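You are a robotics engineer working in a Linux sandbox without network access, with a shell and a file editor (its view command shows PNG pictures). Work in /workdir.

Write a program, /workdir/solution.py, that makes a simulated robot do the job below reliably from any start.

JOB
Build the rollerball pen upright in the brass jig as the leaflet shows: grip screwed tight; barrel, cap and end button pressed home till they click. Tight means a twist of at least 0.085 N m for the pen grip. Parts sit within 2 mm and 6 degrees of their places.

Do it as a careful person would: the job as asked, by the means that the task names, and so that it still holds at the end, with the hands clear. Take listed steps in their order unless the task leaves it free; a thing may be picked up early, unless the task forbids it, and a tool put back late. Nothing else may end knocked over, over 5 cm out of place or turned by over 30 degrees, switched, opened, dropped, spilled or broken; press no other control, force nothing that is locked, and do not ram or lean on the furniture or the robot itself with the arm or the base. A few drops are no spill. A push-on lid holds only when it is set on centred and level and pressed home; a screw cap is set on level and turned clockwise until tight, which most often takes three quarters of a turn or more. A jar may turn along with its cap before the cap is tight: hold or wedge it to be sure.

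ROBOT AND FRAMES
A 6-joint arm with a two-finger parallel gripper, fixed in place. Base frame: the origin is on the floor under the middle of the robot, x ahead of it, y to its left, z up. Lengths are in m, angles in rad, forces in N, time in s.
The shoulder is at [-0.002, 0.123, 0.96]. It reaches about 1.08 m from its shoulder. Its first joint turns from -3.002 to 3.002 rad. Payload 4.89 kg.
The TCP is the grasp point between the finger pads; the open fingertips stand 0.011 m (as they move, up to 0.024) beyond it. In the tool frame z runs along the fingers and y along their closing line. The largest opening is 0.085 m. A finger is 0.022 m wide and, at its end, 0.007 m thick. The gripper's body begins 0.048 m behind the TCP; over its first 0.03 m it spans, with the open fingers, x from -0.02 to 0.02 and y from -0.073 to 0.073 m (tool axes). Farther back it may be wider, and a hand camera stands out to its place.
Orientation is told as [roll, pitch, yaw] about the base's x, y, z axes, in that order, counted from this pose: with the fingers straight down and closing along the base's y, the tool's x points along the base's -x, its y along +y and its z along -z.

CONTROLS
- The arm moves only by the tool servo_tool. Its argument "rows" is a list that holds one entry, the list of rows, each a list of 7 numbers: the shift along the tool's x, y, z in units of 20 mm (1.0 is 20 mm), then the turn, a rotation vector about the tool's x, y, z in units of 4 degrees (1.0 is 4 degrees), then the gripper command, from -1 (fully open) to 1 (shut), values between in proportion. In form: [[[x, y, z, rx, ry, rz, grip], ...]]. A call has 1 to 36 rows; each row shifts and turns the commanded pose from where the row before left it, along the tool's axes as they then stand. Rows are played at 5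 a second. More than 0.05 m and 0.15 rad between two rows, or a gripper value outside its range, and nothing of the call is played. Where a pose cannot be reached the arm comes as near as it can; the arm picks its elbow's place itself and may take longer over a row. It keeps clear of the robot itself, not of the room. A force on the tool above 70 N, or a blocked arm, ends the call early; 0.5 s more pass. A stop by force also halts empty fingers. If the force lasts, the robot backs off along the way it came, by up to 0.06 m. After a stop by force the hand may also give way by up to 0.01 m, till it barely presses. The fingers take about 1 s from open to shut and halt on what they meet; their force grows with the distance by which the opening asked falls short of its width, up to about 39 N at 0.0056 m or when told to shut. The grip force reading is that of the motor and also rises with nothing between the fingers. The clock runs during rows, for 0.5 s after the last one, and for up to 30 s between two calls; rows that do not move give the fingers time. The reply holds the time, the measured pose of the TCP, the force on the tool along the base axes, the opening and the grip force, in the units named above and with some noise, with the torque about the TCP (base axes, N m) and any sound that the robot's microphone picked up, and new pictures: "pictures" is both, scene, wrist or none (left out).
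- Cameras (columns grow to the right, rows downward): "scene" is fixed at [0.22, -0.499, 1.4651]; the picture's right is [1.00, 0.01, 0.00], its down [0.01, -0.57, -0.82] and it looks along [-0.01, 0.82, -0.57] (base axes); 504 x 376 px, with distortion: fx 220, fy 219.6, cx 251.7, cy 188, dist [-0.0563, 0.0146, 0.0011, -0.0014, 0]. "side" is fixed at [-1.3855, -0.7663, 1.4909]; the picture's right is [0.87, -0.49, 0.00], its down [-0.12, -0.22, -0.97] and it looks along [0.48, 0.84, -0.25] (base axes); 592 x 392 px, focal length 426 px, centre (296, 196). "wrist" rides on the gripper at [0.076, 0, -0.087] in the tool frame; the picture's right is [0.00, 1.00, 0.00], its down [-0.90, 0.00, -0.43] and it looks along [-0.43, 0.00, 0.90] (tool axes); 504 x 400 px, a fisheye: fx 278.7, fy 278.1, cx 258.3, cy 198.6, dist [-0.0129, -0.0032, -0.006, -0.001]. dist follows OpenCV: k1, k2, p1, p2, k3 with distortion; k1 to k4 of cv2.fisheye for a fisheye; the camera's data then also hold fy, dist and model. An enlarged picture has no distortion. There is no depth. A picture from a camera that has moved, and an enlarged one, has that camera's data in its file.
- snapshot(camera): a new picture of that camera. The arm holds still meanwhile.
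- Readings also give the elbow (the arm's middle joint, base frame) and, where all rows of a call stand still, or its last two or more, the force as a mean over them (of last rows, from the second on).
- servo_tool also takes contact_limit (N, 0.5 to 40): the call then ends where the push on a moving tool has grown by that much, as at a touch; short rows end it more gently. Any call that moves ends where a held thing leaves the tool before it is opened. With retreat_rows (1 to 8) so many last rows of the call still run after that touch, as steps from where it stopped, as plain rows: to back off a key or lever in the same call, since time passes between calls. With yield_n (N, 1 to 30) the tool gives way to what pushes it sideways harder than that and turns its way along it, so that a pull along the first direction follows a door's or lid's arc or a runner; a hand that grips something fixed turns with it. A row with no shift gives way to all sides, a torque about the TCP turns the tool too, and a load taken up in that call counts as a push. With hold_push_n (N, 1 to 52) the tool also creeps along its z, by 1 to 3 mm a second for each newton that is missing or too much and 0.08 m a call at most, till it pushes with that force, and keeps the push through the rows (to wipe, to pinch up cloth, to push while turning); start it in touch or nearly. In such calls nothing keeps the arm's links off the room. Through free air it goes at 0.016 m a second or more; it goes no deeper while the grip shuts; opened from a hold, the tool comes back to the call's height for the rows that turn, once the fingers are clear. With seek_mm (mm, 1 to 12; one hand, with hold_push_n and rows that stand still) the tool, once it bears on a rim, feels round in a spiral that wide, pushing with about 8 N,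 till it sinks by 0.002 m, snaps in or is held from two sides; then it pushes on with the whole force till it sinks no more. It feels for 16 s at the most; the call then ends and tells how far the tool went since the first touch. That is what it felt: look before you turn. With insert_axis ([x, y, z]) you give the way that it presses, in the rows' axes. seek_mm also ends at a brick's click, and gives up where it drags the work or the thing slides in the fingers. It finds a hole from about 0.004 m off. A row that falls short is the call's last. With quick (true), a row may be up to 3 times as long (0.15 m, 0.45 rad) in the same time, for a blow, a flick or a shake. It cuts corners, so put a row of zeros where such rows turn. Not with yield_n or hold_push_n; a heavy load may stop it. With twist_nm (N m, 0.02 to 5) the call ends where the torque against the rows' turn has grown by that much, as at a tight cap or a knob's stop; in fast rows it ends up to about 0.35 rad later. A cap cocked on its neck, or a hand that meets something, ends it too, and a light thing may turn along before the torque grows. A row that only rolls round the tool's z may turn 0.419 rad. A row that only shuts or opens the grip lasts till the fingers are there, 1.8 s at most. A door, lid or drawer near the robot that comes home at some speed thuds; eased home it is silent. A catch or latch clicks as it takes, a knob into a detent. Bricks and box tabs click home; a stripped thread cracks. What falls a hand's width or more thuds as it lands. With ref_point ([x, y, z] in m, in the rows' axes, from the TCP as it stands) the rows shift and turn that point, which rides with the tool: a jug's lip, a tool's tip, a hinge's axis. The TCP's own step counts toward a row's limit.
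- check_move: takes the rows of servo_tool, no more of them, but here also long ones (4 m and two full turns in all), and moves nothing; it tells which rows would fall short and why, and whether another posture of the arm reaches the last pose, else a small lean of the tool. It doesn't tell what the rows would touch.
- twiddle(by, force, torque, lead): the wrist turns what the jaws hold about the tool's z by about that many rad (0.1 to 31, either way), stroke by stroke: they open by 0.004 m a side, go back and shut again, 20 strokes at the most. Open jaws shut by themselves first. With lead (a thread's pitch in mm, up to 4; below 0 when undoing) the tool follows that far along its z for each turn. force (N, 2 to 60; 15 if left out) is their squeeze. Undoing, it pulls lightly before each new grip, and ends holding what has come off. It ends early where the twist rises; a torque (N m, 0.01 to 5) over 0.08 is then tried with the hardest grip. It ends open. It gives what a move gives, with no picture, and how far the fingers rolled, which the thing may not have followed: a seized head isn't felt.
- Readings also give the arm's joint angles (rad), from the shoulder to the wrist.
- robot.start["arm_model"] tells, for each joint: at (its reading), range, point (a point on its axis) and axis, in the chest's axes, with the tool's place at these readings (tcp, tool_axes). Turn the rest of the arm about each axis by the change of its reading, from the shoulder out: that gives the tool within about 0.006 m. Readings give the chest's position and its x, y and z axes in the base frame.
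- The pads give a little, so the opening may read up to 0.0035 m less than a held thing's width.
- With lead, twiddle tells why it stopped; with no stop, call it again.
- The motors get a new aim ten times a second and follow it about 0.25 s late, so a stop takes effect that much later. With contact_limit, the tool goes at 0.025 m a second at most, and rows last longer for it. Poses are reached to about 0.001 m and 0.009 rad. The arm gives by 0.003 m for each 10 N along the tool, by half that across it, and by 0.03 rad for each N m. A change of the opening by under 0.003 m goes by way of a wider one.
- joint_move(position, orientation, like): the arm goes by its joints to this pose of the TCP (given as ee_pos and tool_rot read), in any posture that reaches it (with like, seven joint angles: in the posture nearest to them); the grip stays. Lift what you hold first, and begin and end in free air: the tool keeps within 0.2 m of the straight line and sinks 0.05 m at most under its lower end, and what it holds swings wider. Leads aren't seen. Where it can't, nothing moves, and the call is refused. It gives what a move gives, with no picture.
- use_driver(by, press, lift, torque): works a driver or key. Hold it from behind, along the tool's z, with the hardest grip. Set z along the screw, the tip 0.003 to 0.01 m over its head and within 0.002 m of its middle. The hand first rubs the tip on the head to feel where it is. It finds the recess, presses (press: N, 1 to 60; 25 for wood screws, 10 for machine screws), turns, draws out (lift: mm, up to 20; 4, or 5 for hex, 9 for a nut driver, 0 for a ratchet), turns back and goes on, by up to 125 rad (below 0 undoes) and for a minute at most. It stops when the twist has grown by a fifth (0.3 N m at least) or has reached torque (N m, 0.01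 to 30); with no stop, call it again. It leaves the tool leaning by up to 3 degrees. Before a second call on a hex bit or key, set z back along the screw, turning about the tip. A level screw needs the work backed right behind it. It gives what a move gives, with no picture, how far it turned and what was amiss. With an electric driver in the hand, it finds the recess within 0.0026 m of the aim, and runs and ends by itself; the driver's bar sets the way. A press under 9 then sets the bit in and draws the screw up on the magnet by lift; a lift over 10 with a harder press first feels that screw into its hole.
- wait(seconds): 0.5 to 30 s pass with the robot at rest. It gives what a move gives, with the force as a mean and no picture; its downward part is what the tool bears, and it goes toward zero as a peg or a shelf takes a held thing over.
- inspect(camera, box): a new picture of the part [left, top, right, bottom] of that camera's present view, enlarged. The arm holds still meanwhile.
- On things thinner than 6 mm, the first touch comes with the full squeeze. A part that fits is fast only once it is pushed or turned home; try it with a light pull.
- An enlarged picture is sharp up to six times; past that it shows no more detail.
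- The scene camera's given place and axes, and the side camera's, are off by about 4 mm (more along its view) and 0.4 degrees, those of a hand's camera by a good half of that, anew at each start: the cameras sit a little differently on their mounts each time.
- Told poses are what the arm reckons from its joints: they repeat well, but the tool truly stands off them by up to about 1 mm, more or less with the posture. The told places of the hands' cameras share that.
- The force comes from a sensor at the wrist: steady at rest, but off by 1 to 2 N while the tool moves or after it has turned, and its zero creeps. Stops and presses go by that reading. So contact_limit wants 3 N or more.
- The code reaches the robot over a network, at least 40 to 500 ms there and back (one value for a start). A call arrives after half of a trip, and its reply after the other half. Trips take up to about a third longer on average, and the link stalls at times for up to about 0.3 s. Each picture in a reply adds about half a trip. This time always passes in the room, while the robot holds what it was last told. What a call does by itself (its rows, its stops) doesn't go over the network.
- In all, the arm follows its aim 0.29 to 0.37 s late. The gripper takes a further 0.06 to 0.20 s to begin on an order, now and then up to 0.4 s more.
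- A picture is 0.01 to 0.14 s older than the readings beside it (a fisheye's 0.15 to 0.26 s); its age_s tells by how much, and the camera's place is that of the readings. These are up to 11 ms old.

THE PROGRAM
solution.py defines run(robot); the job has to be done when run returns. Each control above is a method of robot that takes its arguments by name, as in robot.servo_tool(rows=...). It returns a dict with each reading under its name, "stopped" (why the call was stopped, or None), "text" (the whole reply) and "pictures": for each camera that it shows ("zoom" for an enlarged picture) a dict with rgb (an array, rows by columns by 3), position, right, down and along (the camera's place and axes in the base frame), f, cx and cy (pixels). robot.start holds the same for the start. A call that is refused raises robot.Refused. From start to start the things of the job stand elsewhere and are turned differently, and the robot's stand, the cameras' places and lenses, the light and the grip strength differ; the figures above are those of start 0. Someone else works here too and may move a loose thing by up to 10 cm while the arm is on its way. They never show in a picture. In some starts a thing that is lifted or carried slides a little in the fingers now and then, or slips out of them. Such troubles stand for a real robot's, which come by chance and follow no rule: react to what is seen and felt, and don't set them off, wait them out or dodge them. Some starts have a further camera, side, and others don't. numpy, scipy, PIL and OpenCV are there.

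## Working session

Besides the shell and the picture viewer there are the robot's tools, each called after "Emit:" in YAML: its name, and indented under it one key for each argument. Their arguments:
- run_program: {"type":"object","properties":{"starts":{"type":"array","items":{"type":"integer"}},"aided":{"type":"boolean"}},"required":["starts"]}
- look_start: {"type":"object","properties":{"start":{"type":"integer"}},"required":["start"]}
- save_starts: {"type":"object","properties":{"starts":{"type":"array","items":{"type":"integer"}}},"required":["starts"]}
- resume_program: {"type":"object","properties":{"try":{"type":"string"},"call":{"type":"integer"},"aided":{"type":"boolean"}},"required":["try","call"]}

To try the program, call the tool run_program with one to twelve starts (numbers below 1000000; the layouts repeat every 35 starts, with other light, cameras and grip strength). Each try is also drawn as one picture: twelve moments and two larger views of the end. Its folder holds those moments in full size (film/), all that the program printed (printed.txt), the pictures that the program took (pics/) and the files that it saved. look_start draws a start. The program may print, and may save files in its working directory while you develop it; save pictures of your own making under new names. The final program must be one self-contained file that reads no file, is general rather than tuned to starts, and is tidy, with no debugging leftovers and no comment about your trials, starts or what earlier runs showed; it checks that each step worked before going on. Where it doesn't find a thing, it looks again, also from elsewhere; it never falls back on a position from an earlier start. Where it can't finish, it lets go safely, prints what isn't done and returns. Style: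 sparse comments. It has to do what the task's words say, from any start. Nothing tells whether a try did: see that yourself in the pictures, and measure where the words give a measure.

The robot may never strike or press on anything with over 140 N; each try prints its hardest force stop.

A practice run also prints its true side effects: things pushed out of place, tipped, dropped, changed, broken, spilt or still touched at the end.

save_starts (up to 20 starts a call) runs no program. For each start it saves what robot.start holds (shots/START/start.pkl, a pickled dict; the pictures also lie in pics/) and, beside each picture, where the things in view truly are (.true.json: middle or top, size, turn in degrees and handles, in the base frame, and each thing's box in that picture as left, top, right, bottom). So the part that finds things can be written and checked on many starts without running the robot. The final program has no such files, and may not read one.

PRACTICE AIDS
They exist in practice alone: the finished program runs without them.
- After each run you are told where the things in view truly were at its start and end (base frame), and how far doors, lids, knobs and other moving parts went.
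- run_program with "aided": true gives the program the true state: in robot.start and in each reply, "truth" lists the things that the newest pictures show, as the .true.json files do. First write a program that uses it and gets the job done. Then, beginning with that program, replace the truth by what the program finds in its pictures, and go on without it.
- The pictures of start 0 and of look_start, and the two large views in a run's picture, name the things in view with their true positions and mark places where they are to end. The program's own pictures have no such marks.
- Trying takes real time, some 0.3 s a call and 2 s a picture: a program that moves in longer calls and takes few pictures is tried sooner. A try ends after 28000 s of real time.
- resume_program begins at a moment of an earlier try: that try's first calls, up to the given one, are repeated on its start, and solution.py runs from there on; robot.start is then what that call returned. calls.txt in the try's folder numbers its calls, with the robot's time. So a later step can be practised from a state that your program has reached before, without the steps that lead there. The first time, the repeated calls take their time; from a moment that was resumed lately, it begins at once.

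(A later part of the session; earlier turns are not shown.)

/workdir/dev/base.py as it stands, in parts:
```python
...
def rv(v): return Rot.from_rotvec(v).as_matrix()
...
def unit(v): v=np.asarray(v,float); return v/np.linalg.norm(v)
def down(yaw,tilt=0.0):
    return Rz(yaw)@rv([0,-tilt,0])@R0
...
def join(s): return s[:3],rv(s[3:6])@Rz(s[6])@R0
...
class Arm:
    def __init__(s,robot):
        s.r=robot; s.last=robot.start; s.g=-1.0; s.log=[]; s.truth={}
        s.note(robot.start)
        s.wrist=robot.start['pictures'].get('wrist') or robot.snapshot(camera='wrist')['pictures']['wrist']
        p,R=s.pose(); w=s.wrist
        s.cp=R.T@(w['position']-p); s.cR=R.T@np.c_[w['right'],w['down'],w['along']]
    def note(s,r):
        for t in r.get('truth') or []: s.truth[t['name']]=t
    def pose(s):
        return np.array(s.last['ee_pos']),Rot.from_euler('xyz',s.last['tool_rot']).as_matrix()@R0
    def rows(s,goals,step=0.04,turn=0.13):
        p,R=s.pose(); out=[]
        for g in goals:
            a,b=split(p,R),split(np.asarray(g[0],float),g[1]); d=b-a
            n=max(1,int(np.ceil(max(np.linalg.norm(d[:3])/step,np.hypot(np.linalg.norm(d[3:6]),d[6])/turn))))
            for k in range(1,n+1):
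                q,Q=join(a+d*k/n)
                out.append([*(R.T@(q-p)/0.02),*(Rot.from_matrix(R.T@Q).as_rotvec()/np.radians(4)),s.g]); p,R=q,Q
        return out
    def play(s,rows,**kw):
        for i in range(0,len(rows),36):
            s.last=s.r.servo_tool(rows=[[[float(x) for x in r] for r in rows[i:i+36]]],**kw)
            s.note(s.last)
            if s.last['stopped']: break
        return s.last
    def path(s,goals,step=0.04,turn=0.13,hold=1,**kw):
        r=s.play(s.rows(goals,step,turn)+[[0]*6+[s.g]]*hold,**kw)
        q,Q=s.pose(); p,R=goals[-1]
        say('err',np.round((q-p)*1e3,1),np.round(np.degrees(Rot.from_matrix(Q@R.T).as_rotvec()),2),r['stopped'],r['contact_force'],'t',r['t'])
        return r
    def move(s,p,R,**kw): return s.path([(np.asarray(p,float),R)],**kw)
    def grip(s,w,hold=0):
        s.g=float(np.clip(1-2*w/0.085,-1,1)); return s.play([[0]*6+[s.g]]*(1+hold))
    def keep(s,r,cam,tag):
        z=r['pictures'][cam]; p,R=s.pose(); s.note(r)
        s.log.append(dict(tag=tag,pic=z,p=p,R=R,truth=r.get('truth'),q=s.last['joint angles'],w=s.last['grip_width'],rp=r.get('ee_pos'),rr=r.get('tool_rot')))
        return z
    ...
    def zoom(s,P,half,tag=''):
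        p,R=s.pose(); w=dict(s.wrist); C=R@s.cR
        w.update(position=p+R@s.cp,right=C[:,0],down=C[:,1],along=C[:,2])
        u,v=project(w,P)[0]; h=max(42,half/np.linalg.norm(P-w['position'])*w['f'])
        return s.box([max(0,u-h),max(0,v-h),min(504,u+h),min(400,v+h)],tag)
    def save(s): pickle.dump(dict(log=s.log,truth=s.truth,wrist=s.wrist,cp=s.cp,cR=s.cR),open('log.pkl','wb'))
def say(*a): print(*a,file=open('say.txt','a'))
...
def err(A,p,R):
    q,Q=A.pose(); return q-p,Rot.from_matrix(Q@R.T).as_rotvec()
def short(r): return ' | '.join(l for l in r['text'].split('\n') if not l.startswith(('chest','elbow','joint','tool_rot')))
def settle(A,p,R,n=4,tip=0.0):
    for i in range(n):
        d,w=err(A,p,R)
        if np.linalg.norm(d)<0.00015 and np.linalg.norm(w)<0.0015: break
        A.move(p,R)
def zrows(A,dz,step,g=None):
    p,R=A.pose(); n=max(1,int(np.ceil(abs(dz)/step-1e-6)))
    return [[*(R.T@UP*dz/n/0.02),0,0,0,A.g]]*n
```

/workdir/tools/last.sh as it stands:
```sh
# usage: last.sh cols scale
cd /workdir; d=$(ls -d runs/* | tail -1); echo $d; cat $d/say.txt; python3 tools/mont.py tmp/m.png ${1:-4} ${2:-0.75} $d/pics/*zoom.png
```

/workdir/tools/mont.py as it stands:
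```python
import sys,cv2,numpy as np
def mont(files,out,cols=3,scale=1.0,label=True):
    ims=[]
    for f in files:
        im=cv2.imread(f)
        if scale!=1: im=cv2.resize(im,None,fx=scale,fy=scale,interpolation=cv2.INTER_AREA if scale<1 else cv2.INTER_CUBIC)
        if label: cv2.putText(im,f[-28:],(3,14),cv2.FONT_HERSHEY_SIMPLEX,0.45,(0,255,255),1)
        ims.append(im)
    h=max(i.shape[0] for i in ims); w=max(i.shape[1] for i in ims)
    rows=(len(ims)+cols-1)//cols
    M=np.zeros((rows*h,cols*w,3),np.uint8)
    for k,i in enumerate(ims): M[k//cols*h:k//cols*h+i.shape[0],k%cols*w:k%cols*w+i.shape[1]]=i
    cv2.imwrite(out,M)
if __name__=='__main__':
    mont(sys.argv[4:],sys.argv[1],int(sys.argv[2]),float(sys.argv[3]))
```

Emit:
run_program:
  starts: [3]
  aided: true

```text
start 3: the program ran to its end; ended at 48 s after 32 calls; force stops 0; side effects: pen barrel is still touched; picture: runs/008_start3/film.png
truly, at the start (base frame, m): ink refill middle [0.671, 0.425, 0.967], turned -160.0 degrees; trim ring middle [0.728, 0.445, 0.94], turned -160.0 degrees; pocket clip middle [0.456, 0.271, 0.925], turned 64.0 degrees; pen barrel middle [0.784, 0.466, 0.955], turned -160.0 degrees; pen grip middle [0.38, 0.201, 0.933], turned 109.0 degrees; pen cap middle [0.618, 0.255, 0.94], turned -39.0 degrees; end button middle [0.486, 0.046, 0.907], turned 137.0 degrees; leaflet middle [0.8, 0.196, 1.033], turned -143.0 degrees
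truly, at the end (base frame, m): ink refill middle [0.671, 0.425, 0.967], turned -160.0 degrees; trim ring middle [0.728, 0.446, 0.94], turned -160.0 degrees; pocket clip middle [0.456, 0.271, 0.925], turned 64.0 degrees; pen barrel middle [0.626, 0.287, 0.98], turned 165.0 degrees; pen grip middle [0.38, 0.201, 0.933], turned 109.0 degrees; pen cap middle [0.618, 0.255, 0.94], turned -39.0 degrees; end button middle [0.486, 0.046, 0.907], turned 137.0 degrees; leaflet middle [0.8, 0.196, 1.033], turned -143.0 degrees; pen parts block middle [0.728, 0.446, 0.922], turned -160.0 degrees; peg board middle [0.425, 0.275, 0.934], turned -138.0 degrees; top drawer middle [0.619, 0.301, 0.779], slid to 0.0 (shut 0.0, open 0.475); second drawer middle [0.619, 0.301, 0.635], slid to 0.0 (shut 0.0, open 0.475)
truly, parts that move: top drawer slides from 0 (shut) to 475 (open) mm: 0 at the start, 0 to 0 on the way, 0 at the end; second drawer slides from 0 (shut) to 475 (open) mm: 0 at the start, 0 to 0 on the way, 0 at the end
```

```bash
bash /workdir/tools/last.sh
```

```text
runs/008_start3
err [-0.2 -0.2  0.4] [0. 0. 0.] None [0.4, 0.2, 0.4] t 1.5
err [ 0.2  0.6 -1.2] [-0.12 -0.04 -0.21] None [0.5, -1.6, 0.4] t 8.7
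zero rows
[ 0.3  0.1 -1.  -2.  -0.7 -3.6]
[ 0.3  0.1 -1.  -2.  -0.7 -3.6]
[ 0.3  0.1 -1.  -2.  -0.7 -3.6]
corr
err [ 0.5 -0.2  0.1] [-0.14 -0.15  0.31] None [0.0, -1.5, 0.5] t 14.2
err [-0.3  0.6  0. ] [ 0.21  0.25 -0.17] None [0.5, -1.6, 0.4] t 15.7
err [ 0.  -0.7 -0.2] [-0.13 -0.09 -0.21] None [0.1, -1.6, 0.0] t 17.0
err [0.  0.4 0. ] [0.26 0.25 0.31] None [0.3, -1.8, 0.7] t 18.4
err [-0.1  0.5  0. ] [-0.13 -0.09 -0.21] None [-0.2, -1.4, 0.3] t 19.8
err [-0.2 -0.7  0.8] [-0.13 -0.09 -0.21] None [0.2, -1.2, 0.9] t 22.0
err [-0.1 -0.6 -0.2] [-0.14 -0.15  0.31] None [0.4, -1.3, 0.3] t 23.4
err [ 0.3  0.7 -0.2] [ 0.26  0.24 -0.21] None [1.0, -1.7, 0.4] t 24.8
err [-0.3 -0.1 -0. ] [-0.13 -0.09  0.31] None [0.5, -1.6, 0.3] t 26.2
err [ 0.3  0.5 -0. ] [-0.14 -0.15 -0.21] None [0.2, -2.1, 0.9] t 27.6
t: 30.1 | ee_pos: [0.7799, 0.4677, 0.9876] | contact_force: [0.4, -2.3, 0.9] | mean force: [0.36, -2.27, 0.63] | torque: [0.17, 0.05, 0.12] | grip_width: 0.0141 | grip_force: 26.1
t: 32.7 | ee_pos: [0.7801, 0.4673, 1.0478] | contact_force: [0.4, -1.3, 0.0] | torque: [0.15, 0.06, 0.09] | grip_width: 0.0141 | grip_force: 25.7
err [ 0.8 -0.4 -1.1] [0.08 0.08 0.11] None [0.6, -2.0, 1.8] t 36.0
err [0.1 0.3 0.1] [0.08 0.08 0.11] None [0.4, -2.0, 1.9] t 37.4
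err [-0.5 -0.2  0. ] [0.08 0.08 0.11] None [0.6, -1.6, 1.5] t 38.8
err [-0.1  0.1 -0.1] [-0.24 -0.24 -0.4 ] None [1.2, -1.1, 2.1] t 40.2
err [-0.1  0.  -0.1] [0.08 0.08 0.11] None [0.8, -1.6, 1.5] t 41.6
t: 44.3 | ee_pos: [0.6219, 0.2902, 1.0334] | contact_force: [0.9, -1.7, 1.5] | mean force: [0.82, -1.47, 1.49] | torque: [0.26, 0.16, 0.12] | grip_width: 0.0141 | grip_force: 25.5
t: 47.8 | ee_pos: [0.6223, 0.29, 1.0124] | contact_force: [-0.1, -0.3, -0.4] | torque: [-0.02, -0.16, 0.05] | grip_width: 0.0141 | grip_force: 25.1 | stopped in row 13: the force on the tool changed by as much as was asked; the commanded pose now lies on the row's line, as far along as the tool got
```

View /workdir/tmp/m.png

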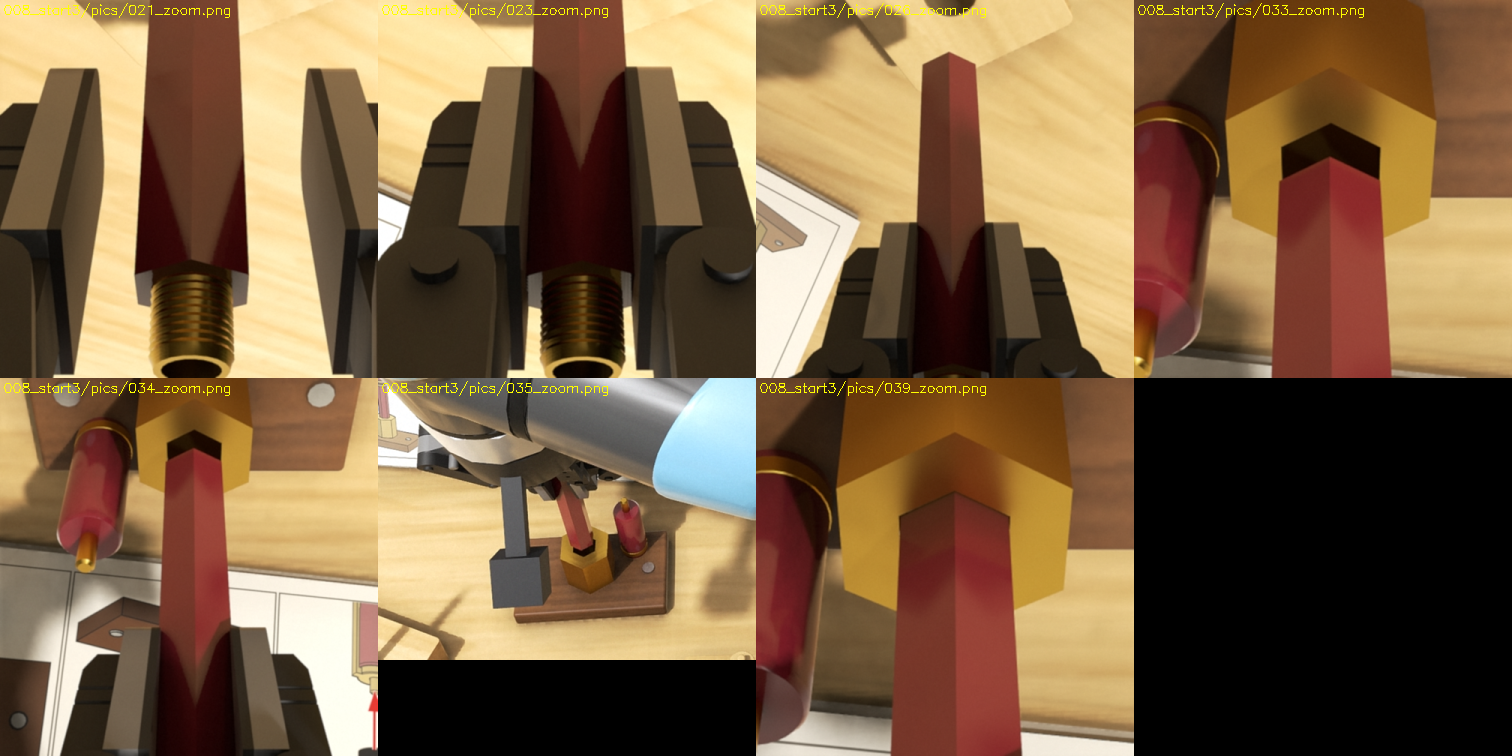

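```bash
cd /workdir; cat > dev/e5.py <<'E'
def run(robot):
    A=Arm(robot); p,R=A.pose()
    A.move(p+[0,0,0.06],R); P=np.array([0.55,0.3,1.2]); R=down(-0.7,0.35)
    A.move(P,R,hold=2)
    cp,cR=P.copy(),R.copy()
    def step(d,w):
        nonlocal cp,cR
        A.play([[*(cR.T@d/0.02),*(cR.T@w/np.radians(4)),-1]]); cp=cp+d; cR=rv(w)@cR
        q,Q=A.pose(); say(np.round((cp-P)*1e3,2),np.round(np.degrees(Rot.from_matrix(cR@R.T).as_rotvec()),2),'->',np.round((q-P)*1e3,1),np.round(np.degrees(Rot.from_matrix(Q@R.T).as_rotvec()),2),A.last['joint angles'])
    o=np.zeros(3)
    for d in [0.2]*10+[-0.2]*10: step(np.array([d*1e-3,0,0]),o)
    for d in [0.2]*6+[-0.2]*6: step(np.array([0,0,d*1e-3]),o)
    for d in [0.1]*10+[-0.1]*8: step(o,np.radians([d,0,0]))
E
cat dev/base.py dev/e5.py > solution.py
```

```text
(no output)
```

Emit:
run_program:
  starts: [3]

```text
start 3: the program ran to its end; ended at 65 s after 52 calls; force stops 0; side effects: none; picture: runs/009_start3/film.png
truly, at the start (base frame, m): ink refill middle [0.671, 0.425, 0.967], turned -160.0 degrees; trim ring middle [0.728, 0.445, 0.94], turned -160.0 degrees; pocket clip middle [0.456, 0.271, 0.925], turned 64.0 degrees; pen barrel middle [0.784, 0.466, 0.955], turned -160.0 degrees; pen grip middle [0.38, 0.201, 0.933], turned 109.0 degrees; pen cap middle [0.618, 0.255, 0.94], turned -39.0 degrees; end button middle [0.486, 0.046, 0.907], turned 137.0 degrees; leaflet middle [0.8, 0.196, 1.033], turned -143.0 degrees
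truly, at the end (base frame, m): ink refill middle [0.671, 0.425, 0.967], turned -160.0 degrees; trim ring middle [0.728, 0.445, 0.94], turned -160.0 degrees; pocket clip middle [0.456, 0.271, 0.925], turned 64.0 degrees; pen barrel middle [0.784, 0.466, 0.955], turned -160.0 degrees; pen grip middle [0.38, 0.201, 0.933], turned 109.0 degrees; pen cap middle [0.618, 0.255, 0.94], turned -39.0 degrees; end button middle [0.486, 0.046, 0.907], turned 137.0 degrees; peg board middle [0.425, 0.275, 0.934], turned -138.0 degrees; leaflet middle [0.8, 0.196, 1.033], turned -143.0 degrees; pen parts block middle [0.728, 0.445, 0.922], turned -160.0 degrees; top drawer middle [0.619, 0.301, 0.779], slid to 0.0 (shut 0.0, open 0.475)
truly, parts that move: top drawer slides from 0 (shut) to 475 (open) mm: 0 at the start, 0 to 0 on the way, 0 at the end
```

```bash
cd /workdir; cat $(ls -d runs/* | tail -1)/say.txt | sed 's/  */ /g'
```

```text
err [-0.3 -0.2 0.1] [0. 0. 0.] None [0.4, 0.1, 0.1] t 1.5
err [ 0.7 -0.1 -0.4] [-0.12 0.03 -0.15] None [0.6, -2.0, 1.4] t 4.9
[0.2 0. 0. ] [0. 0. 0.] -> [ 0.7 0. -0.5] [-0.12 0.03 -0.15] [0.447, 0.115, 0.0, 1.379, 1.641, 1.89, 1.126]
[0.4 0. 0. ] [0. 0. 0.] -> [ 0.7 0. -0.5] [-0.12 0.03 -0.15] [0.447, 0.115, 0.0, 1.379, 1.641, 1.89, 1.126]
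[0.6 0. 0. ] [0. 0. 0.] -> [ 0.7 0. -0.5] [-0.12 0.03 -0.15] [0.447, 0.115, 0.0, 1.379, 1.641, 1.89, 1.126]
[0.8 0. 0. ] [0. 0. 0.] -> [ 0.7 0. -0.4] [-0.12 0.03 -0.15] [0.447, 0.115, 0.0, 1.379, 1.641, 1.89, 1.126]
[1. 0. 0.] [0. 0. 0.] -> [ 1.7 -0.3 -0.4] [-0.12 0.03 -0.15] [0.447, 0.117, 0.0, 1.377, 1.641, 1.89, 1.126]
[1.2 0. 0. ] [0. 0. 0.] -> [ 1.5 -0.2 -0.3] [-0.12 0.03 -0.15] [0.447, 0.117, 0.0, 1.377, 1.641, 1.89, 1.126]
[1.4 0. 0. ] [0. 0. 0.] -> [ 1.5 -0.2 -0.3] [-0.12 0.03 -0.15] [0.447, 0.117, 0.0, 1.377, 1.641, 1.89, 1.126]
[1.6 0. 0. ] [0. 0. 0.] -> [ 1.6 -0.2 -0.3] [-0.12 0.03 -0.15] [0.447, 0.117, 0.0, 1.377, 1.641, 1.89, 1.126]
[1.8 0. 0. ] [0. 0. 0.] -> [ 1.6 -0.2 -0.3] [-0.12 0.03 -0.15] [0.447, 0.117, 0.0, 1.377, 1.641, 1.89, 1.126]
[2. 0. 0.] [0. 0. 0.] -> [ 1.6 -0.2 -0.3] [-0.12 0.03 -0.15] [0.447, 0.117, 0.0, 1.377, 1.641, 1.89, 1.126]
[1.8 0. 0. ] [0. 0. 0.] -> [ 1.6 -0.2 -0.3] [-0.12 0.03 -0.15] [0.447, 0.117, 0.0, 1.377, 1.641, 1.89, 1.126]
[1.6 0. 0. ] [0. 0. 0.] -> [ 1.6 -0.2 -0.3] [-0.12 0.03 -0.15] [0.447, 0.117, 0.0, 1.377, 1.641, 1.89, 1.126]
[1.4 0. 0. ] [0. 0. 0.] -> [ 1.6 -0.2 -0.3] [-0.12 0.03 -0.15] [0.447, 0.117, 0.0, 1.377, 1.641, 1.89, 1.126]
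[1.2 0. 0. ] [0. 0. 0.] -> [ 1.6 -0.2 -0.3] [-0.12 0.03 -0.15] [0.447, 0.117, 0.0, 1.377, 1.641, 1.89, 1.126]
[1. 0. 0.] [0. 0. 0.] -> [ 1.6 -0.2 -0.3] [-0.12 0.03 -0.15] [0.447, 0.117, 0.0, 1.377, 1.641, 1.89, 1.126]
[0.8 0. 0. ] [0. 0. 0.] -> [ 1.6 -0.2 -0.3] [-0.12 0.03 -0.15] [0.447, 0.117, 0.0, 1.377, 1.641, 1.89, 1.126]
[0.6 0. 0. ] [0. 0. 0.] -> [ 1.6 -0.2 -0.3] [-0.12 0.03 -0.15] [0.447, 0.117, 0.0, 1.377, 1.641, 1.89, 1.126]
[0.4 0. 0. ] [0. 0. 0.] -> [ 1.6 -0.2 -0.3] [-0.12 0.03 -0.15] [0.447, 0.117, 0.0, 1.377, 1.641, 1.89, 1.126]
[0.2 0. 0. ] [0. 0. 0.] -> [ 1.6 -0.2 -0.3] [-0.12 0.03 -0.15] [0.447, 0.117, 0.0, 1.377, 1.641, 1.89, 1.126]
[0. 0. 0.] [0. 0. 0.] -> [ 0.5 0.1 -0.4] [-0.12 0.03 -0.15] [0.449, 0.115, 0.0, 1.379, 1.641, 1.89, 1.126]
[0. 0. 0.2] [0. 0. 0.] -> [ 0.6 0. -0.5] [-0.12 0.03 -0.15] [0.447, 0.115, 0.0, 1.379, 1.641, 1.89, 1.126]
[0. 0. 0.4] [0. 0. 0.] -> [ 0.6 -0.1 0.4] [-0.12 0.03 -0.15] [0.447, 0.115, 0.0, 1.377, 1.639, 1.89, 1.126]
[0. 0. 0.6] [0. 0. 0.] -> [ 0.7 -0.1 0.2] [-0.12 0.03 -0.15] [0.447, 0.115, 0.0, 1.377, 1.639, 1.89, 1.126]
[0. 0. 0.8] [0. 0. 0.] -> [ 0.7 -0.1 0.2] [-0.12 0.03 -0.15] [0.447, 0.115, 0.0, 1.377, 1.639, 1.89, 1.126]
[0. 0. 1.] [0. 0. 0.] -> [ 0.4 -0.2 1.2] [-0.12 0.03 -0.15] [0.447, 0.115, 0.0, 1.375, 1.635, 1.89, 1.126]
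[0. 0. 1.2] [0. 0. 0.] -> [ 0.5 -0.2 1.2] [-0.12 0.03 -0.15] [0.447, 0.115, 0.0, 1.374, 1.635, 1.89, 1.126]
[0. 0. 1.] [0. 0. 0.] -> [ 0.5 -0.2 1.2] [-0.12 0.03 -0.15] [0.447, 0.115, 0.0, 1.374, 1.635, 1.89, 1.126]
[0. 0. 0.8] [0. 0. 0.] -> [ 0.5 -0.2 1.2] [-0.12 0.03 -0.15] [0.447, 0.115, 0.0, 1.374, 1.635, 1.89, 1.126]
[0. 0. 0.6] [0. 0. 0.] -> [0.6 0. 0.2] [-0.12 0.03 -0.15] [0.447, 0.115, 0.0, 1.377, 1.639, 1.89, 1.126]
[0. 0. 0.4] [0. 0. 0.] -> [0.6 0. 0.2] [-0.12 0.03 -0.15] [0.447, 0.115, 0.0, 1.377, 1.639, 1.89, 1.126]
[0. 0. 0.2] [0. 0. 0.] -> [0.6 0. 0.2] [-0.12 0.03 -0.15] [0.447, 0.115, 0.0, 1.377, 1.639, 1.89, 1.126]
[0. 0. 0.] [0. 0. 0.] -> [0.6 0. 0.2] [-0.12 0.03 -0.15] [0.447, 0.115, 0.0, 1.377, 1.639, 1.89, 1.126]
[0. 0. 0.] [ 0.1 -0. 0. ] -> [0.6 0. 0.2] [-0.12 0.03 -0.15] [0.447, 0.115, 0.0, 1.377, 1.639, 1.89, 1.126]
[0. 0. 0.] [ 0.2 -0. -0. ] -> [0.6 0. 0.2] [-0.12 0.03 -0.15] [0.447, 0.115, 0.0, 1.377, 1.639, 1.89, 1.126]
[0. 0. 0.] [ 0.3 -0. -0. ] -> [0.6 0. 0.2] [-0.12 0.03 -0.15] [0.447, 0.115, 0.0, 1.377, 1.639, 1.89, 1.126]
[0. 0. 0.] [ 0.4 0. -0. ] -> [ 0.6 -0.1 -0.6] [ 0.44 -0.07 -0.15] [0.445, 0.112, 0.0, 1.382, 1.648, 1.881, 1.124]
[0. 0. 0.] [0.5 0. 0. ] -> [ 0.6 -0.2 -0.3] [ 0.35 0. -0.19] [0.445, 0.112, 0.0, 1.382, 1.646, 1.883, 1.124]
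[0. 0. 0.] [0.6 0. 0. ] -> [ 0.6 -0.2 -0.3] [ 0.35 0. -0.19] [0.445, 0.112, 0.0, 1.382, 1.646, 1.883, 1.124]
[0. 0. 0.] [0.7 0. 0. ] -> [ 0.6 -0.2 -0.3] [ 0.35 0. -0.19] [0.445, 0.112, 0.0, 1.382, 1.646, 1.883, 1.124]
[0. 0. 0.] [0.8 0. 0. ] -> [ 0.6 -0.2 -0.3] [ 0.35 0. -0.19] [0.445, 0.112, 0.0, 1.382, 1.646, 1.883, 1.124]
[0. 0. 0.] [0.9 0. 0. ] -> [ 0.7 -0.3 -0.1] [ 0.95 -0.05 -0.13] [0.442, 0.108, 0.0, 1.386, 1.651, 1.874, 1.122]
[0. 0. 0.] [1. 0. 0.] -> [ 0.6 -0.2 -0.2] [ 0.86 0.02 -0.17] [0.442, 0.108, 0.0, 1.386, 1.651, 1.874, 1.122]
[0. 0. 0.] [0.9 0. 0. ] -> [ 0.6 -0.3 -0.2] [ 0.86 0.02 -0.17] [0.442, 0.108, 0.0, 1.386, 1.651, 1.874, 1.122]
[0. 0. 0.] [0.8 0. 0. ] -> [ 0.6 -0.3 -0.2] [ 0.86 0.02 -0.17] [0.442, 0.108, 0.0, 1.386, 1.651, 1.874, 1.122]
[0. 0. 0.] [0.7 0. 0. ] -> [ 0.6 -0.3 -0.2] [ 0.86 0.02 -0.17] [0.442, 0.108, 0.0, 1.386, 1.651, 1.874, 1.122]
[0. 0. 0.] [0.6 0. 0. ] -> [ 0.6 -0.3 -0.2] [ 0.86 0.02 -0.17] [0.442, 0.108, 0.0, 1.386, 1.651, 1.874, 1.122]
[0. 0. 0.] [0.5 0. 0. ] -> [ 0.6 -0.3 -0.2] [ 0.86 0.02 -0.17] [0.442, 0.108, 0.0, 1.386, 1.651, 1.874, 1.122]
[0. 0. 0.] [ 0.4 0. -0. ] -> [ 0.5 0. -0.2] [ 0.35 0. -0.07] [0.445, 0.112, 0.0, 1.382, 1.646, 1.883, 1.124]
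[0. 0. 0.] [ 0.3 0. -0. ] -> [ 0.6 -0.1 -0.1] [ 0.35 0. -0.19] [0.445, 0.112, 0.0, 1.382, 1.646, 1.881, 1.124]
[0. 0. 0.] [ 0.2 -0. -0. ] -> [ 0.6 -0.1 -0.2] [ 0.35 0. -0.19] [0.445, 0.112, 0.0, 1.382, 1.646, 1.881, 1.124]
```

```bash
cd /workdir; python3 - <<'E'
s=open('dev/base.py').read()
s=s.replace("        p,R=s.pose(); out=[]","        p,R=s.cmd; out=[]")
s=s.replace("        s.note(robot.start)\n","        s.note(robot.start); s.cmd=s.pose()\n")
s=s.replace("""            s.note(s.last)
            if s.last['stopped']: break""","""            s.note(s.last); p,R=s.cmd
            for r in rows[i:i+36]: p,R=p+R@np.array(r[:3])*0.02,R@rv(np.array(r[3:6])*np.radians(4))
            s.cmd=(p,R)
            if s.last['stopped']: s.cmd=s.pose(); break""")
open('dev/base.py','w').write(s)
E
cat > dev/e5.py <<'E'
def run(robot):
    A=Arm(robot); p,R=A.pose(); rng=np.random.default_rng(0)
    A.move(p+[0,0,0.06],R); P=np.array([0.55,0.3,1.2]); R=down(-0.7,0.35)
    A.move(P,R,hold=2)
    out={}
    for name,dp,dw,hold in (('3mm',.003,0,0),('3mm h',.003,0,3),('8mm',.008,0,1),('3mm2deg',.003,2,1),('0mm2deg',0,2,1),('8mm4deg',.008,4,1),('1.2mm',.0012,0,1)):
        E=[]
        for k in range(9):
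            p,Q=A.cmd; d=unit(rng.normal(size=3))*dp; w=unit(rng.normal(size=3))*np.radians(dw)
            A.play([[*(d/0.02),*(w/np.radians(4)),-1]]+[[0]*6+[-1]]*hold); e,w=err(A,*A.cmd); E.append(np.r_[e*1e3,np.degrees(w)])
            if k<3: say('   ',np.round(Q@d*1e3,1),np.round(E[-1],2))
        say(name,'mean',np.round(np.mean(E,0),2),'sd',np.round(np.std(E,0),2))
E
cat dev/base.py dev/e5.py > solution.py
```

```text
(no output)
```

Emit:
run_program:
  starts: [3]
  aided: true

```text
start 3: the program ran to its end; ended at 95 s after 65 calls; force stops 0; side effects: none; picture: runs/010_start3/film.png
truly, at the start (base frame, m): ink refill middle [0.671, 0.425, 0.967], turned -160.0 degrees; trim ring middle [0.728, 0.445, 0.94], turned -160.0 degrees; pocket clip middle [0.456, 0.271, 0.925], turned 64.0 degrees; pen barrel middle [0.784, 0.466, 0.955], turned -160.0 degrees; pen grip middle [0.38, 0.201, 0.933], turned 109.0 degrees; pen cap middle [0.618, 0.255, 0.94], turned -39.0 degrees; end button middle [0.486, 0.046, 0.907], turned 137.0 degrees; leaflet middle [0.8, 0.196, 1.033], turned -143.0 degrees
truly, at the end (base frame, m): ink refill middle [0.671, 0.425, 0.967], turned -160.0 degrees; trim ring middle [0.728, 0.445, 0.94], turned -160.0 degrees; pocket clip middle [0.456, 0.271, 0.925], turned 64.0 degrees; pen barrel middle [0.784, 0.466, 0.955], turned -160.0 degrees; pen grip middle [0.38, 0.201, 0.933], turned 109.0 degrees; pen cap middle [0.618, 0.255, 0.94], turned -39.0 degrees; end button middle [0.486, 0.046, 0.907], turned 137.0 degrees; peg board middle [0.425, 0.275, 0.934], turned -138.0 degrees; leaflet middle [0.8, 0.196, 1.033], turned -143.0 degrees; pen parts block middle [0.728, 0.445, 0.922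], turned -160.0 degrees; top drawer middle [0.619, 0.301, 0.779], slid to 0.0 (shut 0.0, open 0.475)
truly, parts that move: top drawer slides from 0 (shut) to 475 (open) mm: 0 at the start, 0 to 0 on the way, 0 at the end
```

```bash
cd /workdir; cat $(ls -d runs/* | tail -1)/say.txt | sed 's/  */ /g'
```

```text
err [-0.2 -0.2 0.4] [0. 0. 0.] None [0.4, 0.2, 0.4] t 1.5
err [ 0.5 -0.2 0.3] [-0.04 -0.04 0.11] None [0.4, -2.0, 1.4] t 4.9
 [-0. -0.7 -2.9] [-0.07 -0.25 0.3 -0.04 -0.04 0.11]
 [-0.9 2.8 0.4] [ 0.21 -0.2 0.04 -0.04 -0.04 0.11]
 [ 1.4 -1.5 2.2] [ 0.24 -0.62 -0.29 -0.04 -0.04 0.11]
3mm mean [ 0.33 -0.32 -0.17 -0.04 -0.04 0.11] sd [0.18 0.25 0.3 0. 0. 0. ]
 [ 2.7 -1.2 0.1] [-0.19 -0.46 0.07 -0.04 -0.04 0.11]
 [ 0. -2.2 -2.1] [ 0.19 -0.5 -0.05 -0.04 -0.04 0.11]
 [-0.2 2.5 -1.6] [ 0.15 -0.34 -0.16 -0.04 -0.04 0.11]
3mm h mean [ 0.09 -0.46 0. -0.04 -0.04 0.11] sd [0.21 0.2 0.23 0. 0. 0. ]
 [ 5.8 -3.2 4.5] [-0.34 -0.76 -0.02 -0.04 -0.04 0.11]
 [-2.8 -2.2 -7.2] [ 0.16 -0.7 -0.35 -0.04 -0.04 0.11]
 [-0. 7.6 -2.4] [-0.22 -0.45 -0.09 -0.04 -0.04 0.11]
8mm mean [-0.01 -0.58 -0.16 -0.04 -0.04 0.11] sd [0.25 0.1 0.21 0. 0. 0. ]
 [ 1.1 -1.4 -2.4] [ 0.24 -0.39 -0.27 0.02 -0.11 -0.09]
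 [-0.5 2. -2.2] [ 0.16 -0.28 -0.19 -0.39 -0.01 0.08]
 [-1.7 1. 2.3] [ 0.04 -0.5 -0.05 0.01 0.15 0.06]
3mm2deg mean [-0.04 -0.42 -0.04 -0.02 0. -0.08] sd [0.17 0.18 0.17 0.14 0.12 0.11]
 [0. 0. 0.] [-0.01 -0.29 -0.04 -0.13 -0.1 0.12]
 [0. 0. 0.] [-0.41 -0.69 -0.14 -0. -0.12 0.16]
 [0. 0. 0.] [ 0.19 -0.39 0.06 -0.02 -0.01 0.1 ]
0mm2deg mean [-0.22 -0.56 0. -0. 0. 0. ] sd [0.29 0.25 0.27 0.07 0.11 0.11]
 [-3.8 6.8 -1.7] [ 0.11 0.08 -0.04 -0.15 0.1 -0.22]
 [-5.6 -1. 5.7] [-0.42 -0.65 -0.3 -0.01 -0.19 -0.05]
 [-3.4 1.2 7.1] [-0.5 -0.37 0.27 -0.04 0.03 -0.1 ]
8mm4deg mean [-0.16 -0.35 0.1 -0.02 -0.02 -0.04] sd [0.32 0.28 0.3 0.07 0.1 0.11]
 [-0.4 0.2 -1.1] [ 0.39 -0.63 0.18 0.05 -0. -0.14]
 [-0.5 -1. -0.5] [ 0.29 -0.26 0.49 0.05 -0. -0.14]
 [-0.1 -0.9 -0.8] [ 0.09 -0.79 0.31 0.08 -0.03 -0.1 ]
1.2mm mean [ 0.09 -0.56 0.13 0.05 -0. -0.13] sd [0.21 0.23 0.28 0.01 0.01 0.01]
```

```bash
cd /workdir
python3 - <<'E'
s=open('dev/base.py').read()
a=s.index('def settle'); b=s.index('def zrows')
s=s[:a]+'''def settle(A,p,R,n=4,tol=0.00025):
    """p: wanted TCP position with the rotation as it stands"""
    for i in range(n):
        d=p-A.pose()[0]
        if np.linalg.norm(d[:2])<tol: break
        c,C=A.cmd
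        A.path([(c+d*[1,1,0]+[0,0,0.002]+0.0015*unit(d*[1,1,0]),C),(c+d*[1,1,0],C)],hold=0)
    say('settled',i,np.round((A.pose()[0]-p)*1e3,1))
def align(A,inhand,target):
    """bring the tool-frame point onto the target"""
    p,R=A.pose(); settle(A,target-R@inhand,R)
def press(A,dz,lim,step=0.001):
    r=A.play(zrows(A,-dz,step),contact_limit=lim); say('press',dz,lim,short(r)); return r
'''+s[b:]
s=s.replace("p,R=A.pose(); n=max(1","p,R=A.cmd; n=max(1")
s=s.replace("'tool_rot'))","'tool_rot','torque','grip_force'))").replace("return ' | '.join(","return ' | '.join(").replace("if not l.startswith(('chest'","if not l.startswith(('t:','chest'")
s=s.replace("def short(r): return ","def short(r): return short0(r).replace('the force on the tool changed by as much as was asked; the commanded pose now lies on the row\\'s line, as far along as the tool got','CONTACT')\ndef short0(r): return ")
s+='''
def pick(A,foot,h,yaw,lean,w,deep=0.012,lift=0.06,shut=0.0,tag=''):
    R=down(yaw,lean); g=foot+[0,0,h]-R[:,2]*deep; q,Q=A.cmd
    A.g=1-2*w/0.085
    A.path([(np.r_[q[:2],1.13],Q),(np.r_[g[:2],1.13],R),(g+[0,0,0.03],R)]); A.move(g,R,step=0.015); settle(A,g,R)
    p,R=A.pose(); ih=R.T@(foot-p); ih[1]=0
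    say(short(A.grip(shut,1))); A.play(zrows(A,lift,0.01)); p,R=A.pose(); A.zoom(p+R@ih+[0,0,h/2],0.02+h/4,'held '+tag)
    return ih
def hover(A,ih,T,yaw,lean,gap=0.004,tag=''):
    R=down(yaw,lean); h=T+[0,0,gap]-R@ih; q,Q=A.cmd; z=max(1.13,h[2]+0.04)
    A.path([(np.r_[q[:2],z],Q),(np.r_[h[:2],z],R),(h+[0,0,0.015],R)]); A.move(h,R,step=0.01); align(A,ih,T+[0,0,gap])
    A.zoom(T+[0,0,0.004],0.02,'hover '+tag)
def let(A,w,up=0.05):
    say(short(A.grip(w))); A.play(zrows(A,up,0.015))
mm=1e-3; rad=np.radians
J=np.array([624.93,287.26,900.4])*mm
'''
open('dev/base.py','w').write(s)
E
cat > dev/e6.py <<'E'
def run(robot):
    A=Arm(robot); p,R=A.pose()
    A.path([(p+[0,0,0.06],R),(np.array([0.5,0.3,1.25]),down(0))])
    ih=pick(A,np.array([783.58,466.59,906.25])*mm,0.07,rad(-10.03),0.35,0.03,tag='barrel')
    hover(A,ih,J+[0,0,0.044],rad(-44.92),0.35,tag='barrel')
    for k in range(3): press(A,0.008,8)
    for k in range(4): press(A,0.006,12)
    say(short(robot.wait(seconds=0.5)))
    press(A,0.008,30)
    say(short(robot.wait(seconds=0.5)))
    A.zoom(J+[0,0,0.07],0.04,'in')
    let(A,0.03,0.03); A.zoom(J+[0,0,0.09],0.03,'done'); say(A.truth['pen barrel'])
    A.save()
E
cat dev/base.py dev/e6.py > solution.py
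```

```text
(no output)
```

Emit:
run_program:
  starts: [3]
  aided: true

```text
start 3: the program crashed; ended at 20 s after 10 calls; force stops 0; side effects: pen barrel is still touched; picture: runs/011_start3/film.png
truly, at the start (base frame, m): ink refill middle [0.671, 0.425, 0.967], turned -160.0 degrees; trim ring middle [0.728, 0.445, 0.94], turned -160.0 degrees; pocket clip middle [0.456, 0.271, 0.925], turned 64.0 degrees; pen barrel middle [0.784, 0.466, 0.955], turned -160.0 degrees; pen grip middle [0.38, 0.201, 0.933], turned 109.0 degrees; pen cap middle [0.618, 0.255, 0.94], turned -39.0 degrees; end button middle [0.486, 0.046, 0.907], turned 137.0 degrees; leaflet middle [0.8, 0.196, 1.033], turned -143.0 degrees
truly, at the end (base frame, m): ink refill middle [0.671, 0.425, 0.967], turned -160.0 degrees; trim ring middle [0.728, 0.445, 0.94], turned -160.0 degrees; pocket clip middle [0.456, 0.271, 0.925], turned 64.0 degrees; pen barrel middle [0.784, 0.466, 1.015], turned -160.0 degrees; pen grip middle [0.38, 0.201, 0.933], turned 109.0 degrees; pen cap middle [0.618, 0.255, 0.94], turned -39.0 degrees; end button middle [0.486, 0.046, 0.907], turned 137.0 degrees; pen parts block middle [0.728, 0.445, 0.922], turned -160.0 degrees; leaflet middle [0.8, 0.196, 1.033], turned -143.0 degrees; stamp case lid middle [0.912, 0.707, 0.922], turned -45.0 degrees; top drawer middle [0.619, 0.301, 0.779], slid to 0.0 (shut 0.0, open 0.475); star stamp middle [1.075, 0.729, 0.913], turned -135.0 degrees; peg board middle [0.425, 0.275, 0.934], turned -138.0 degrees; house stamp middle [0.954, 0.849, 0.913], turned -139.0 degrees
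truly, parts that move: top drawer slides from 0 (shut) to 475 (open) mm: 0 at the start, 0 to 0 on the way, 0 at the end; second drawer slides from 0 (shut) to 475 (open) mm: 0 at the start, 0 to 0 on the way, 0 at the end
Traceback (most recent call last):
  File "solution.py", line 138, in run
    ih=pick(A,np.array([783.58,466.59,906.25])*mm,0.07,rad(-10.03),0.35,0.03,tag='barrel')
  File "solution.py", line 125, in pick
    say(short(A.grip(shut,1))); A.play(zrows(A,lift,0.01)); p,R=A.pose(); A.zoom(p+R@ih+[0,0,h/2],0.02+h/4,'held '+tag)
                                                                          ~~~~~~^^^^^^^^^^^^^^^^^^^^^^^^^^^^^^^^^^^^^^^
  File "solution.py", line 88, in zoom
    return s.box([max(0,u-h),max(0,v-h),min(504,u+h),min(400,v+h)],tag)
           ~~~~~^^^^^^^^^^^^^^^^^^^^^^^^^^^^^^^^^^^^^^^^^^^^^^^^^^^^^^^
  File "solution.py", line 83, in box
    def box(s,b,tag='',cam='wrist'): return s.keep(s.r.inspect(camera=cam,box=[float(x) for x in b]),'zoom',tag)
                                            ~~~~~~^^^^^^^^^^^^^^^^^^^^^^^^^^^^^^^^^^^^^^^^^^^^^^^^^^^^^^^^^^^^^^
  File "solution.py", line 80, in keep
    s.log.append(dict(tag=tag,pic=z,p=p,R=R,truth=r.get('truth'),q=s.last['joint angles'],w=s.last['grip_width'],rp=r.get('ee_pos'),rr=r.get('tool_rot','torque','grip_force')))
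                                                                                                                                       ~~~~~^^^^^^^^^^^^^^^^^^^^^^^^^^^^^^^^^^
TypeError: get expected at most 2 arguments, got 3
```

```bash
bash /workdir/tools/last.sh | grep -v '^err'; tail -3 /workdir/runs/011*/calls.txt
```

```text
runs/011_start3
settled 3 [-0.5 -0.5 -0. ]
ee_pos: [0.779, 0.4669, 0.9875] | contact_force: [0.7, -1.6, 0.4] | mean force: [0.64, -1.49, 0.57] | grip_width: 0.0141
8 17.1 s servo_tool
9 19.2 s servo_tool
10 19.5 s inspect
```

```bash
cd /workdir; sed -i "s/r.get('tool_rot','torque','grip_force')/r.get('tool_rot')/; s/^        c,C=A.cmd$/        c,C=A.cmd; say('  d',np.round(d*1e3,1))/" dev/base.py; cat dev/base.py dev/e6.py > solution.py
```

```text
(no output)
```

Emit:
run_program:
  starts: [3]
  aided: true

```text
start 3: the program ran to its end; ended at 54 s after 28 calls; force stops 0; side effects: none; picture: runs/012_start3/film.png
truly, at the start (base frame, m): ink refill middle [0.671, 0.425, 0.967], turned -160.0 degrees; trim ring middle [0.728, 0.445, 0.94], turned -160.0 degrees; pocket clip middle [0.456, 0.271, 0.925], turned 64.0 degrees; pen barrel middle [0.784, 0.466, 0.955], turned -160.0 degrees; pen grip middle [0.38, 0.201, 0.933], turned 109.0 degrees; pen cap middle [0.618, 0.255, 0.94], turned -39.0 degrees; end button middle [0.486, 0.046, 0.907], turned 137.0 degrees; leaflet middle [0.8, 0.196, 1.033], turned -143.0 degrees
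truly, at the end (base frame, m): ink refill middle [0.671, 0.425, 0.967], turned -160.0 degrees; trim ring middle [0.728, 0.445, 0.94], turned -160.0 degrees; pocket clip middle [0.456, 0.271, 0.925], turned 64.0 degrees; pen barrel middle [0.626, 0.287, 0.961], turned 165.0 degrees; pen grip middle [0.38, 0.201, 0.933], turned 109.0 degrees; pen cap middle [0.618, 0.255, 0.94], turned -39.0 degrees; end button middle [0.486, 0.046, 0.907], turned 137.0 degrees; leaflet middle [0.8, 0.196, 1.033], turned -143.0 degrees; pen parts block middle [0.728, 0.445, 0.922], turned -160.0 degrees; peg board middle [0.425, 0.275, 0.934], turned -138.0 degrees; top drawer middle [0.619, 0.301, 0.779], slid to 0.0 (shut 0.0, open 0.475); second drawer middle [0.619, 0.301, 0.635], slid to 0.0 (shut 0.0, open 0.475)
truly, parts that move: top drawer slides from 0 (shut) to 475 (open) mm: 0 at the start, 0 to 0 on the way, 0 at the end; second drawer slides from 0 (shut) to 475 (open) mm: 0 at the start, 0 to 0 on the way, 0 at the end
```

```bash
bash /workdir/tools/last.sh | grep -v '^err'; tail -3 /workdir/runs/012*/calls.txt
```

```text
runs/012_start3
  d [-0.4  0.9 -0.6]
settled 1 [ 0.1 -0.   0.4]
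ee_pos: [0.7795, 0.4674, 0.9875] | contact_force: [0.1, -1.0, 0.5] | mean force: [0.27, -1.28, 0.64] | grip_width: 0.0141
  d [-0.6  0.9  0.4]
  d [ 0.4 -0.1 -0.5]
  d [-0.8 -0.1 -0.4]
  d [ 0.5  0.1 -0.1]
settled 3 [ 0.3  0.3 -0.4]
press 0.008 8 ee_pos: [0.6221, 0.2904, 1.0226] | contact_force: [0.5, -0.5, 0.6] | grip_width: 0.0141
press 0.008 8 ee_pos: [0.6222, 0.2901, 1.0147] | contact_force: [0.2, -0.1, -0.4] | grip_width: 0.0141
press 0.008 8 ee_pos: [0.6223, 0.2899, 1.0096] | contact_force: [-0.2, -0.3, 4.4] | grip_width: 0.0141
press 0.006 12 ee_pos: [0.6222, 0.2899, 1.006] | contact_force: [-1.1, -1.1, 7.9] | grip_width: 0.0141
press 0.006 12 ee_pos: [0.622, 0.2899, 1.0042] | contact_force: [-1.8, -1.2, 15.7] | grip_width: 0.0141
press 0.006 12 ee_pos: [0.6223, 0.2899, 0.9979] | contact_force: [-2.3, 0.4, 13.5] | grip_width: 0.0141
press 0.006 12 ee_pos: [0.6223, 0.2897, 0.9932] | contact_force: [-3.8, 0.0, 18.2] | grip_width: 0.0141 | heard: snap
ee_pos: [0.6223, 0.2897, 0.9932] | contact_force: [-3.9, 0.2, 18.5] | mean force: [-3.78, 0.09, 18.52] | grip_width: 0.0141
press 0.008 30 ee_pos: [0.6228, 0.2892, 0.9899] | contact_force: [-2.4, -1.6, 25.5] | grip_width: 0.0141
ee_pos: [0.6228, 0.2892, 0.9899] | contact_force: [-2.5, -1.7, 25.4] | mean force: [-2.4, -1.73, 25.35] | grip_width: 0.0141
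ee_pos: [0.6229, 0.2895, 0.99] | contact_force: [0.2, -0.3, 0.0] | mean force: [-0.09, -0.42, -0.11] | grip_width: 0.0304
{'name': 'pen barrel', 'centre': [0.626, 0.287, 0.961], 'size': [0.014, 0.016, 0.098], 'yaw': 165.0, 'tilt': 0, 'foot_top_z': [0.912, 1.01]}
26 51.5 s servo_tool
27 53.0 s servo_tool
28 53.2 s inspect
```

```bash
cd /workdir
cat > dev/e7.py <<'E'
def run(robot):
    A=Arm(robot)
    ih=pick(A,np.array([670.31,425.38,906.16])*mm,0.112,rad(-10),0.2,0.025,tag='refill')
    hover(A,ih,J+[0,0,0.110],rad(-30),0.2,tag='refill')
    press(A,0.012,3); press(A,0.07,4,0.003); press(A,0.02,3)
    A.zoom(J+[0,0,0.115],0.02,'in'); let(A,0.025,0.04); A.zoom(J+[0,0,0.12],0.025,'done'); say(A.truth['ink refill'])
    ih=pick(A,np.array([727.23,446.06,938.3])*mm,0.002,rad(-10),0.0,0.032,deep=0.019,tag='ring')
    hover(A,ih,J+[0,0,0.110],rad(-30),0.0,gap=0.036,tag='ring')
    press(A,0.032,3,0.002); A.zoom(J+[0,0,0.115],0.02,'in'); press(A,0.016,3)
    let(A,0.032,0.05); A.zoom(J+[0,0,0.115],0.025,'done'); say(A.truth['trim ring'])
    ih=pick(A,np.array([379.22,201.82,917.95])*mm,0.012,rad(0),0.0,0.03,deep=0.016,tag='grip')
    hover(A,ih,J+[0,0,0.110],rad(-30),0.0,gap=0.036,tag='grip')
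    press(A,0.032,3,0.002); A.zoom(J+[0,0,0.115],0.02,'in'); press(A,0.012,4); A.zoom(J+[0,0,0.115],0.02,'in'); say(A.truth['pen grip'])
    A.save()
E
cat dev/base.py dev/e7.py > solution.py
```

```text
(no output)
```

Emit:
resume_program:
  try: "runs/012_start3"
  call: 28
  aided: true

```text
start 3: the program ran to its end; ended at 149 s after 50 calls; force stops 0; side effects: pen grip is still touched; picture: runs/013_start3/film.png
truly, at the start (base frame, m): ink refill middle [0.671, 0.425, 0.967], turned -160.0 degrees; trim ring middle [0.728, 0.445, 0.94], turned -160.0 degrees; pocket clip middle [0.456, 0.271, 0.925], turned 64.0 degrees; pen barrel middle [0.784, 0.466, 0.955], turned -160.0 degrees; pen grip middle [0.38, 0.201, 0.933], turned 109.0 degrees; pen cap middle [0.618, 0.255, 0.94], turned -39.0 degrees; end button middle [0.486, 0.046, 0.907], turned 137.0 degrees; leaflet middle [0.8, 0.196, 1.033], turned -143.0 degrees
truly, at the end (base frame, m): ink refill middle [0.626, 0.287, 0.978], turned -180.0 degrees; trim ring middle [0.625, 0.288, 1.002], turned 172.0 degrees; pocket clip middle [0.456, 0.271, 0.925], turned 64.0 degrees; pen barrel middle [0.626, 0.287, 0.961], turned 165.0 degrees; pen grip middle [0.626, 0.287, 1.022], turned 79.0 degrees; pen cap middle [0.618, 0.255, 0.94], turned -39.0 degrees; end button middle [0.486, 0.046, 0.907], turned 137.0 degrees; leaflet middle [0.8, 0.196, 1.033], turned -143.0 degrees; pen parts block middle [0.728, 0.445, 0.922], turned -160.0 degrees; peg board middle [0.425, 0.275, 0.934], turned -138.0 degrees; top drawer middle [0.619, 0.301, 0.779], slid to 0.0 (shut 0.0, open 0.475); second drawer middle [0.619, 0.301, 0.635], slid to 0.0 (shut 0.0, open 0.475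)
truly, parts that move: top drawer slides from 0 (shut) to 475 (open) mm: 0 at the start, 0 to 0 on the way, 0 at the end; second drawer slides from 0 (shut) to 475 (open) mm: 0 at the start, 0 to 0 on the way, 0 at the end
```

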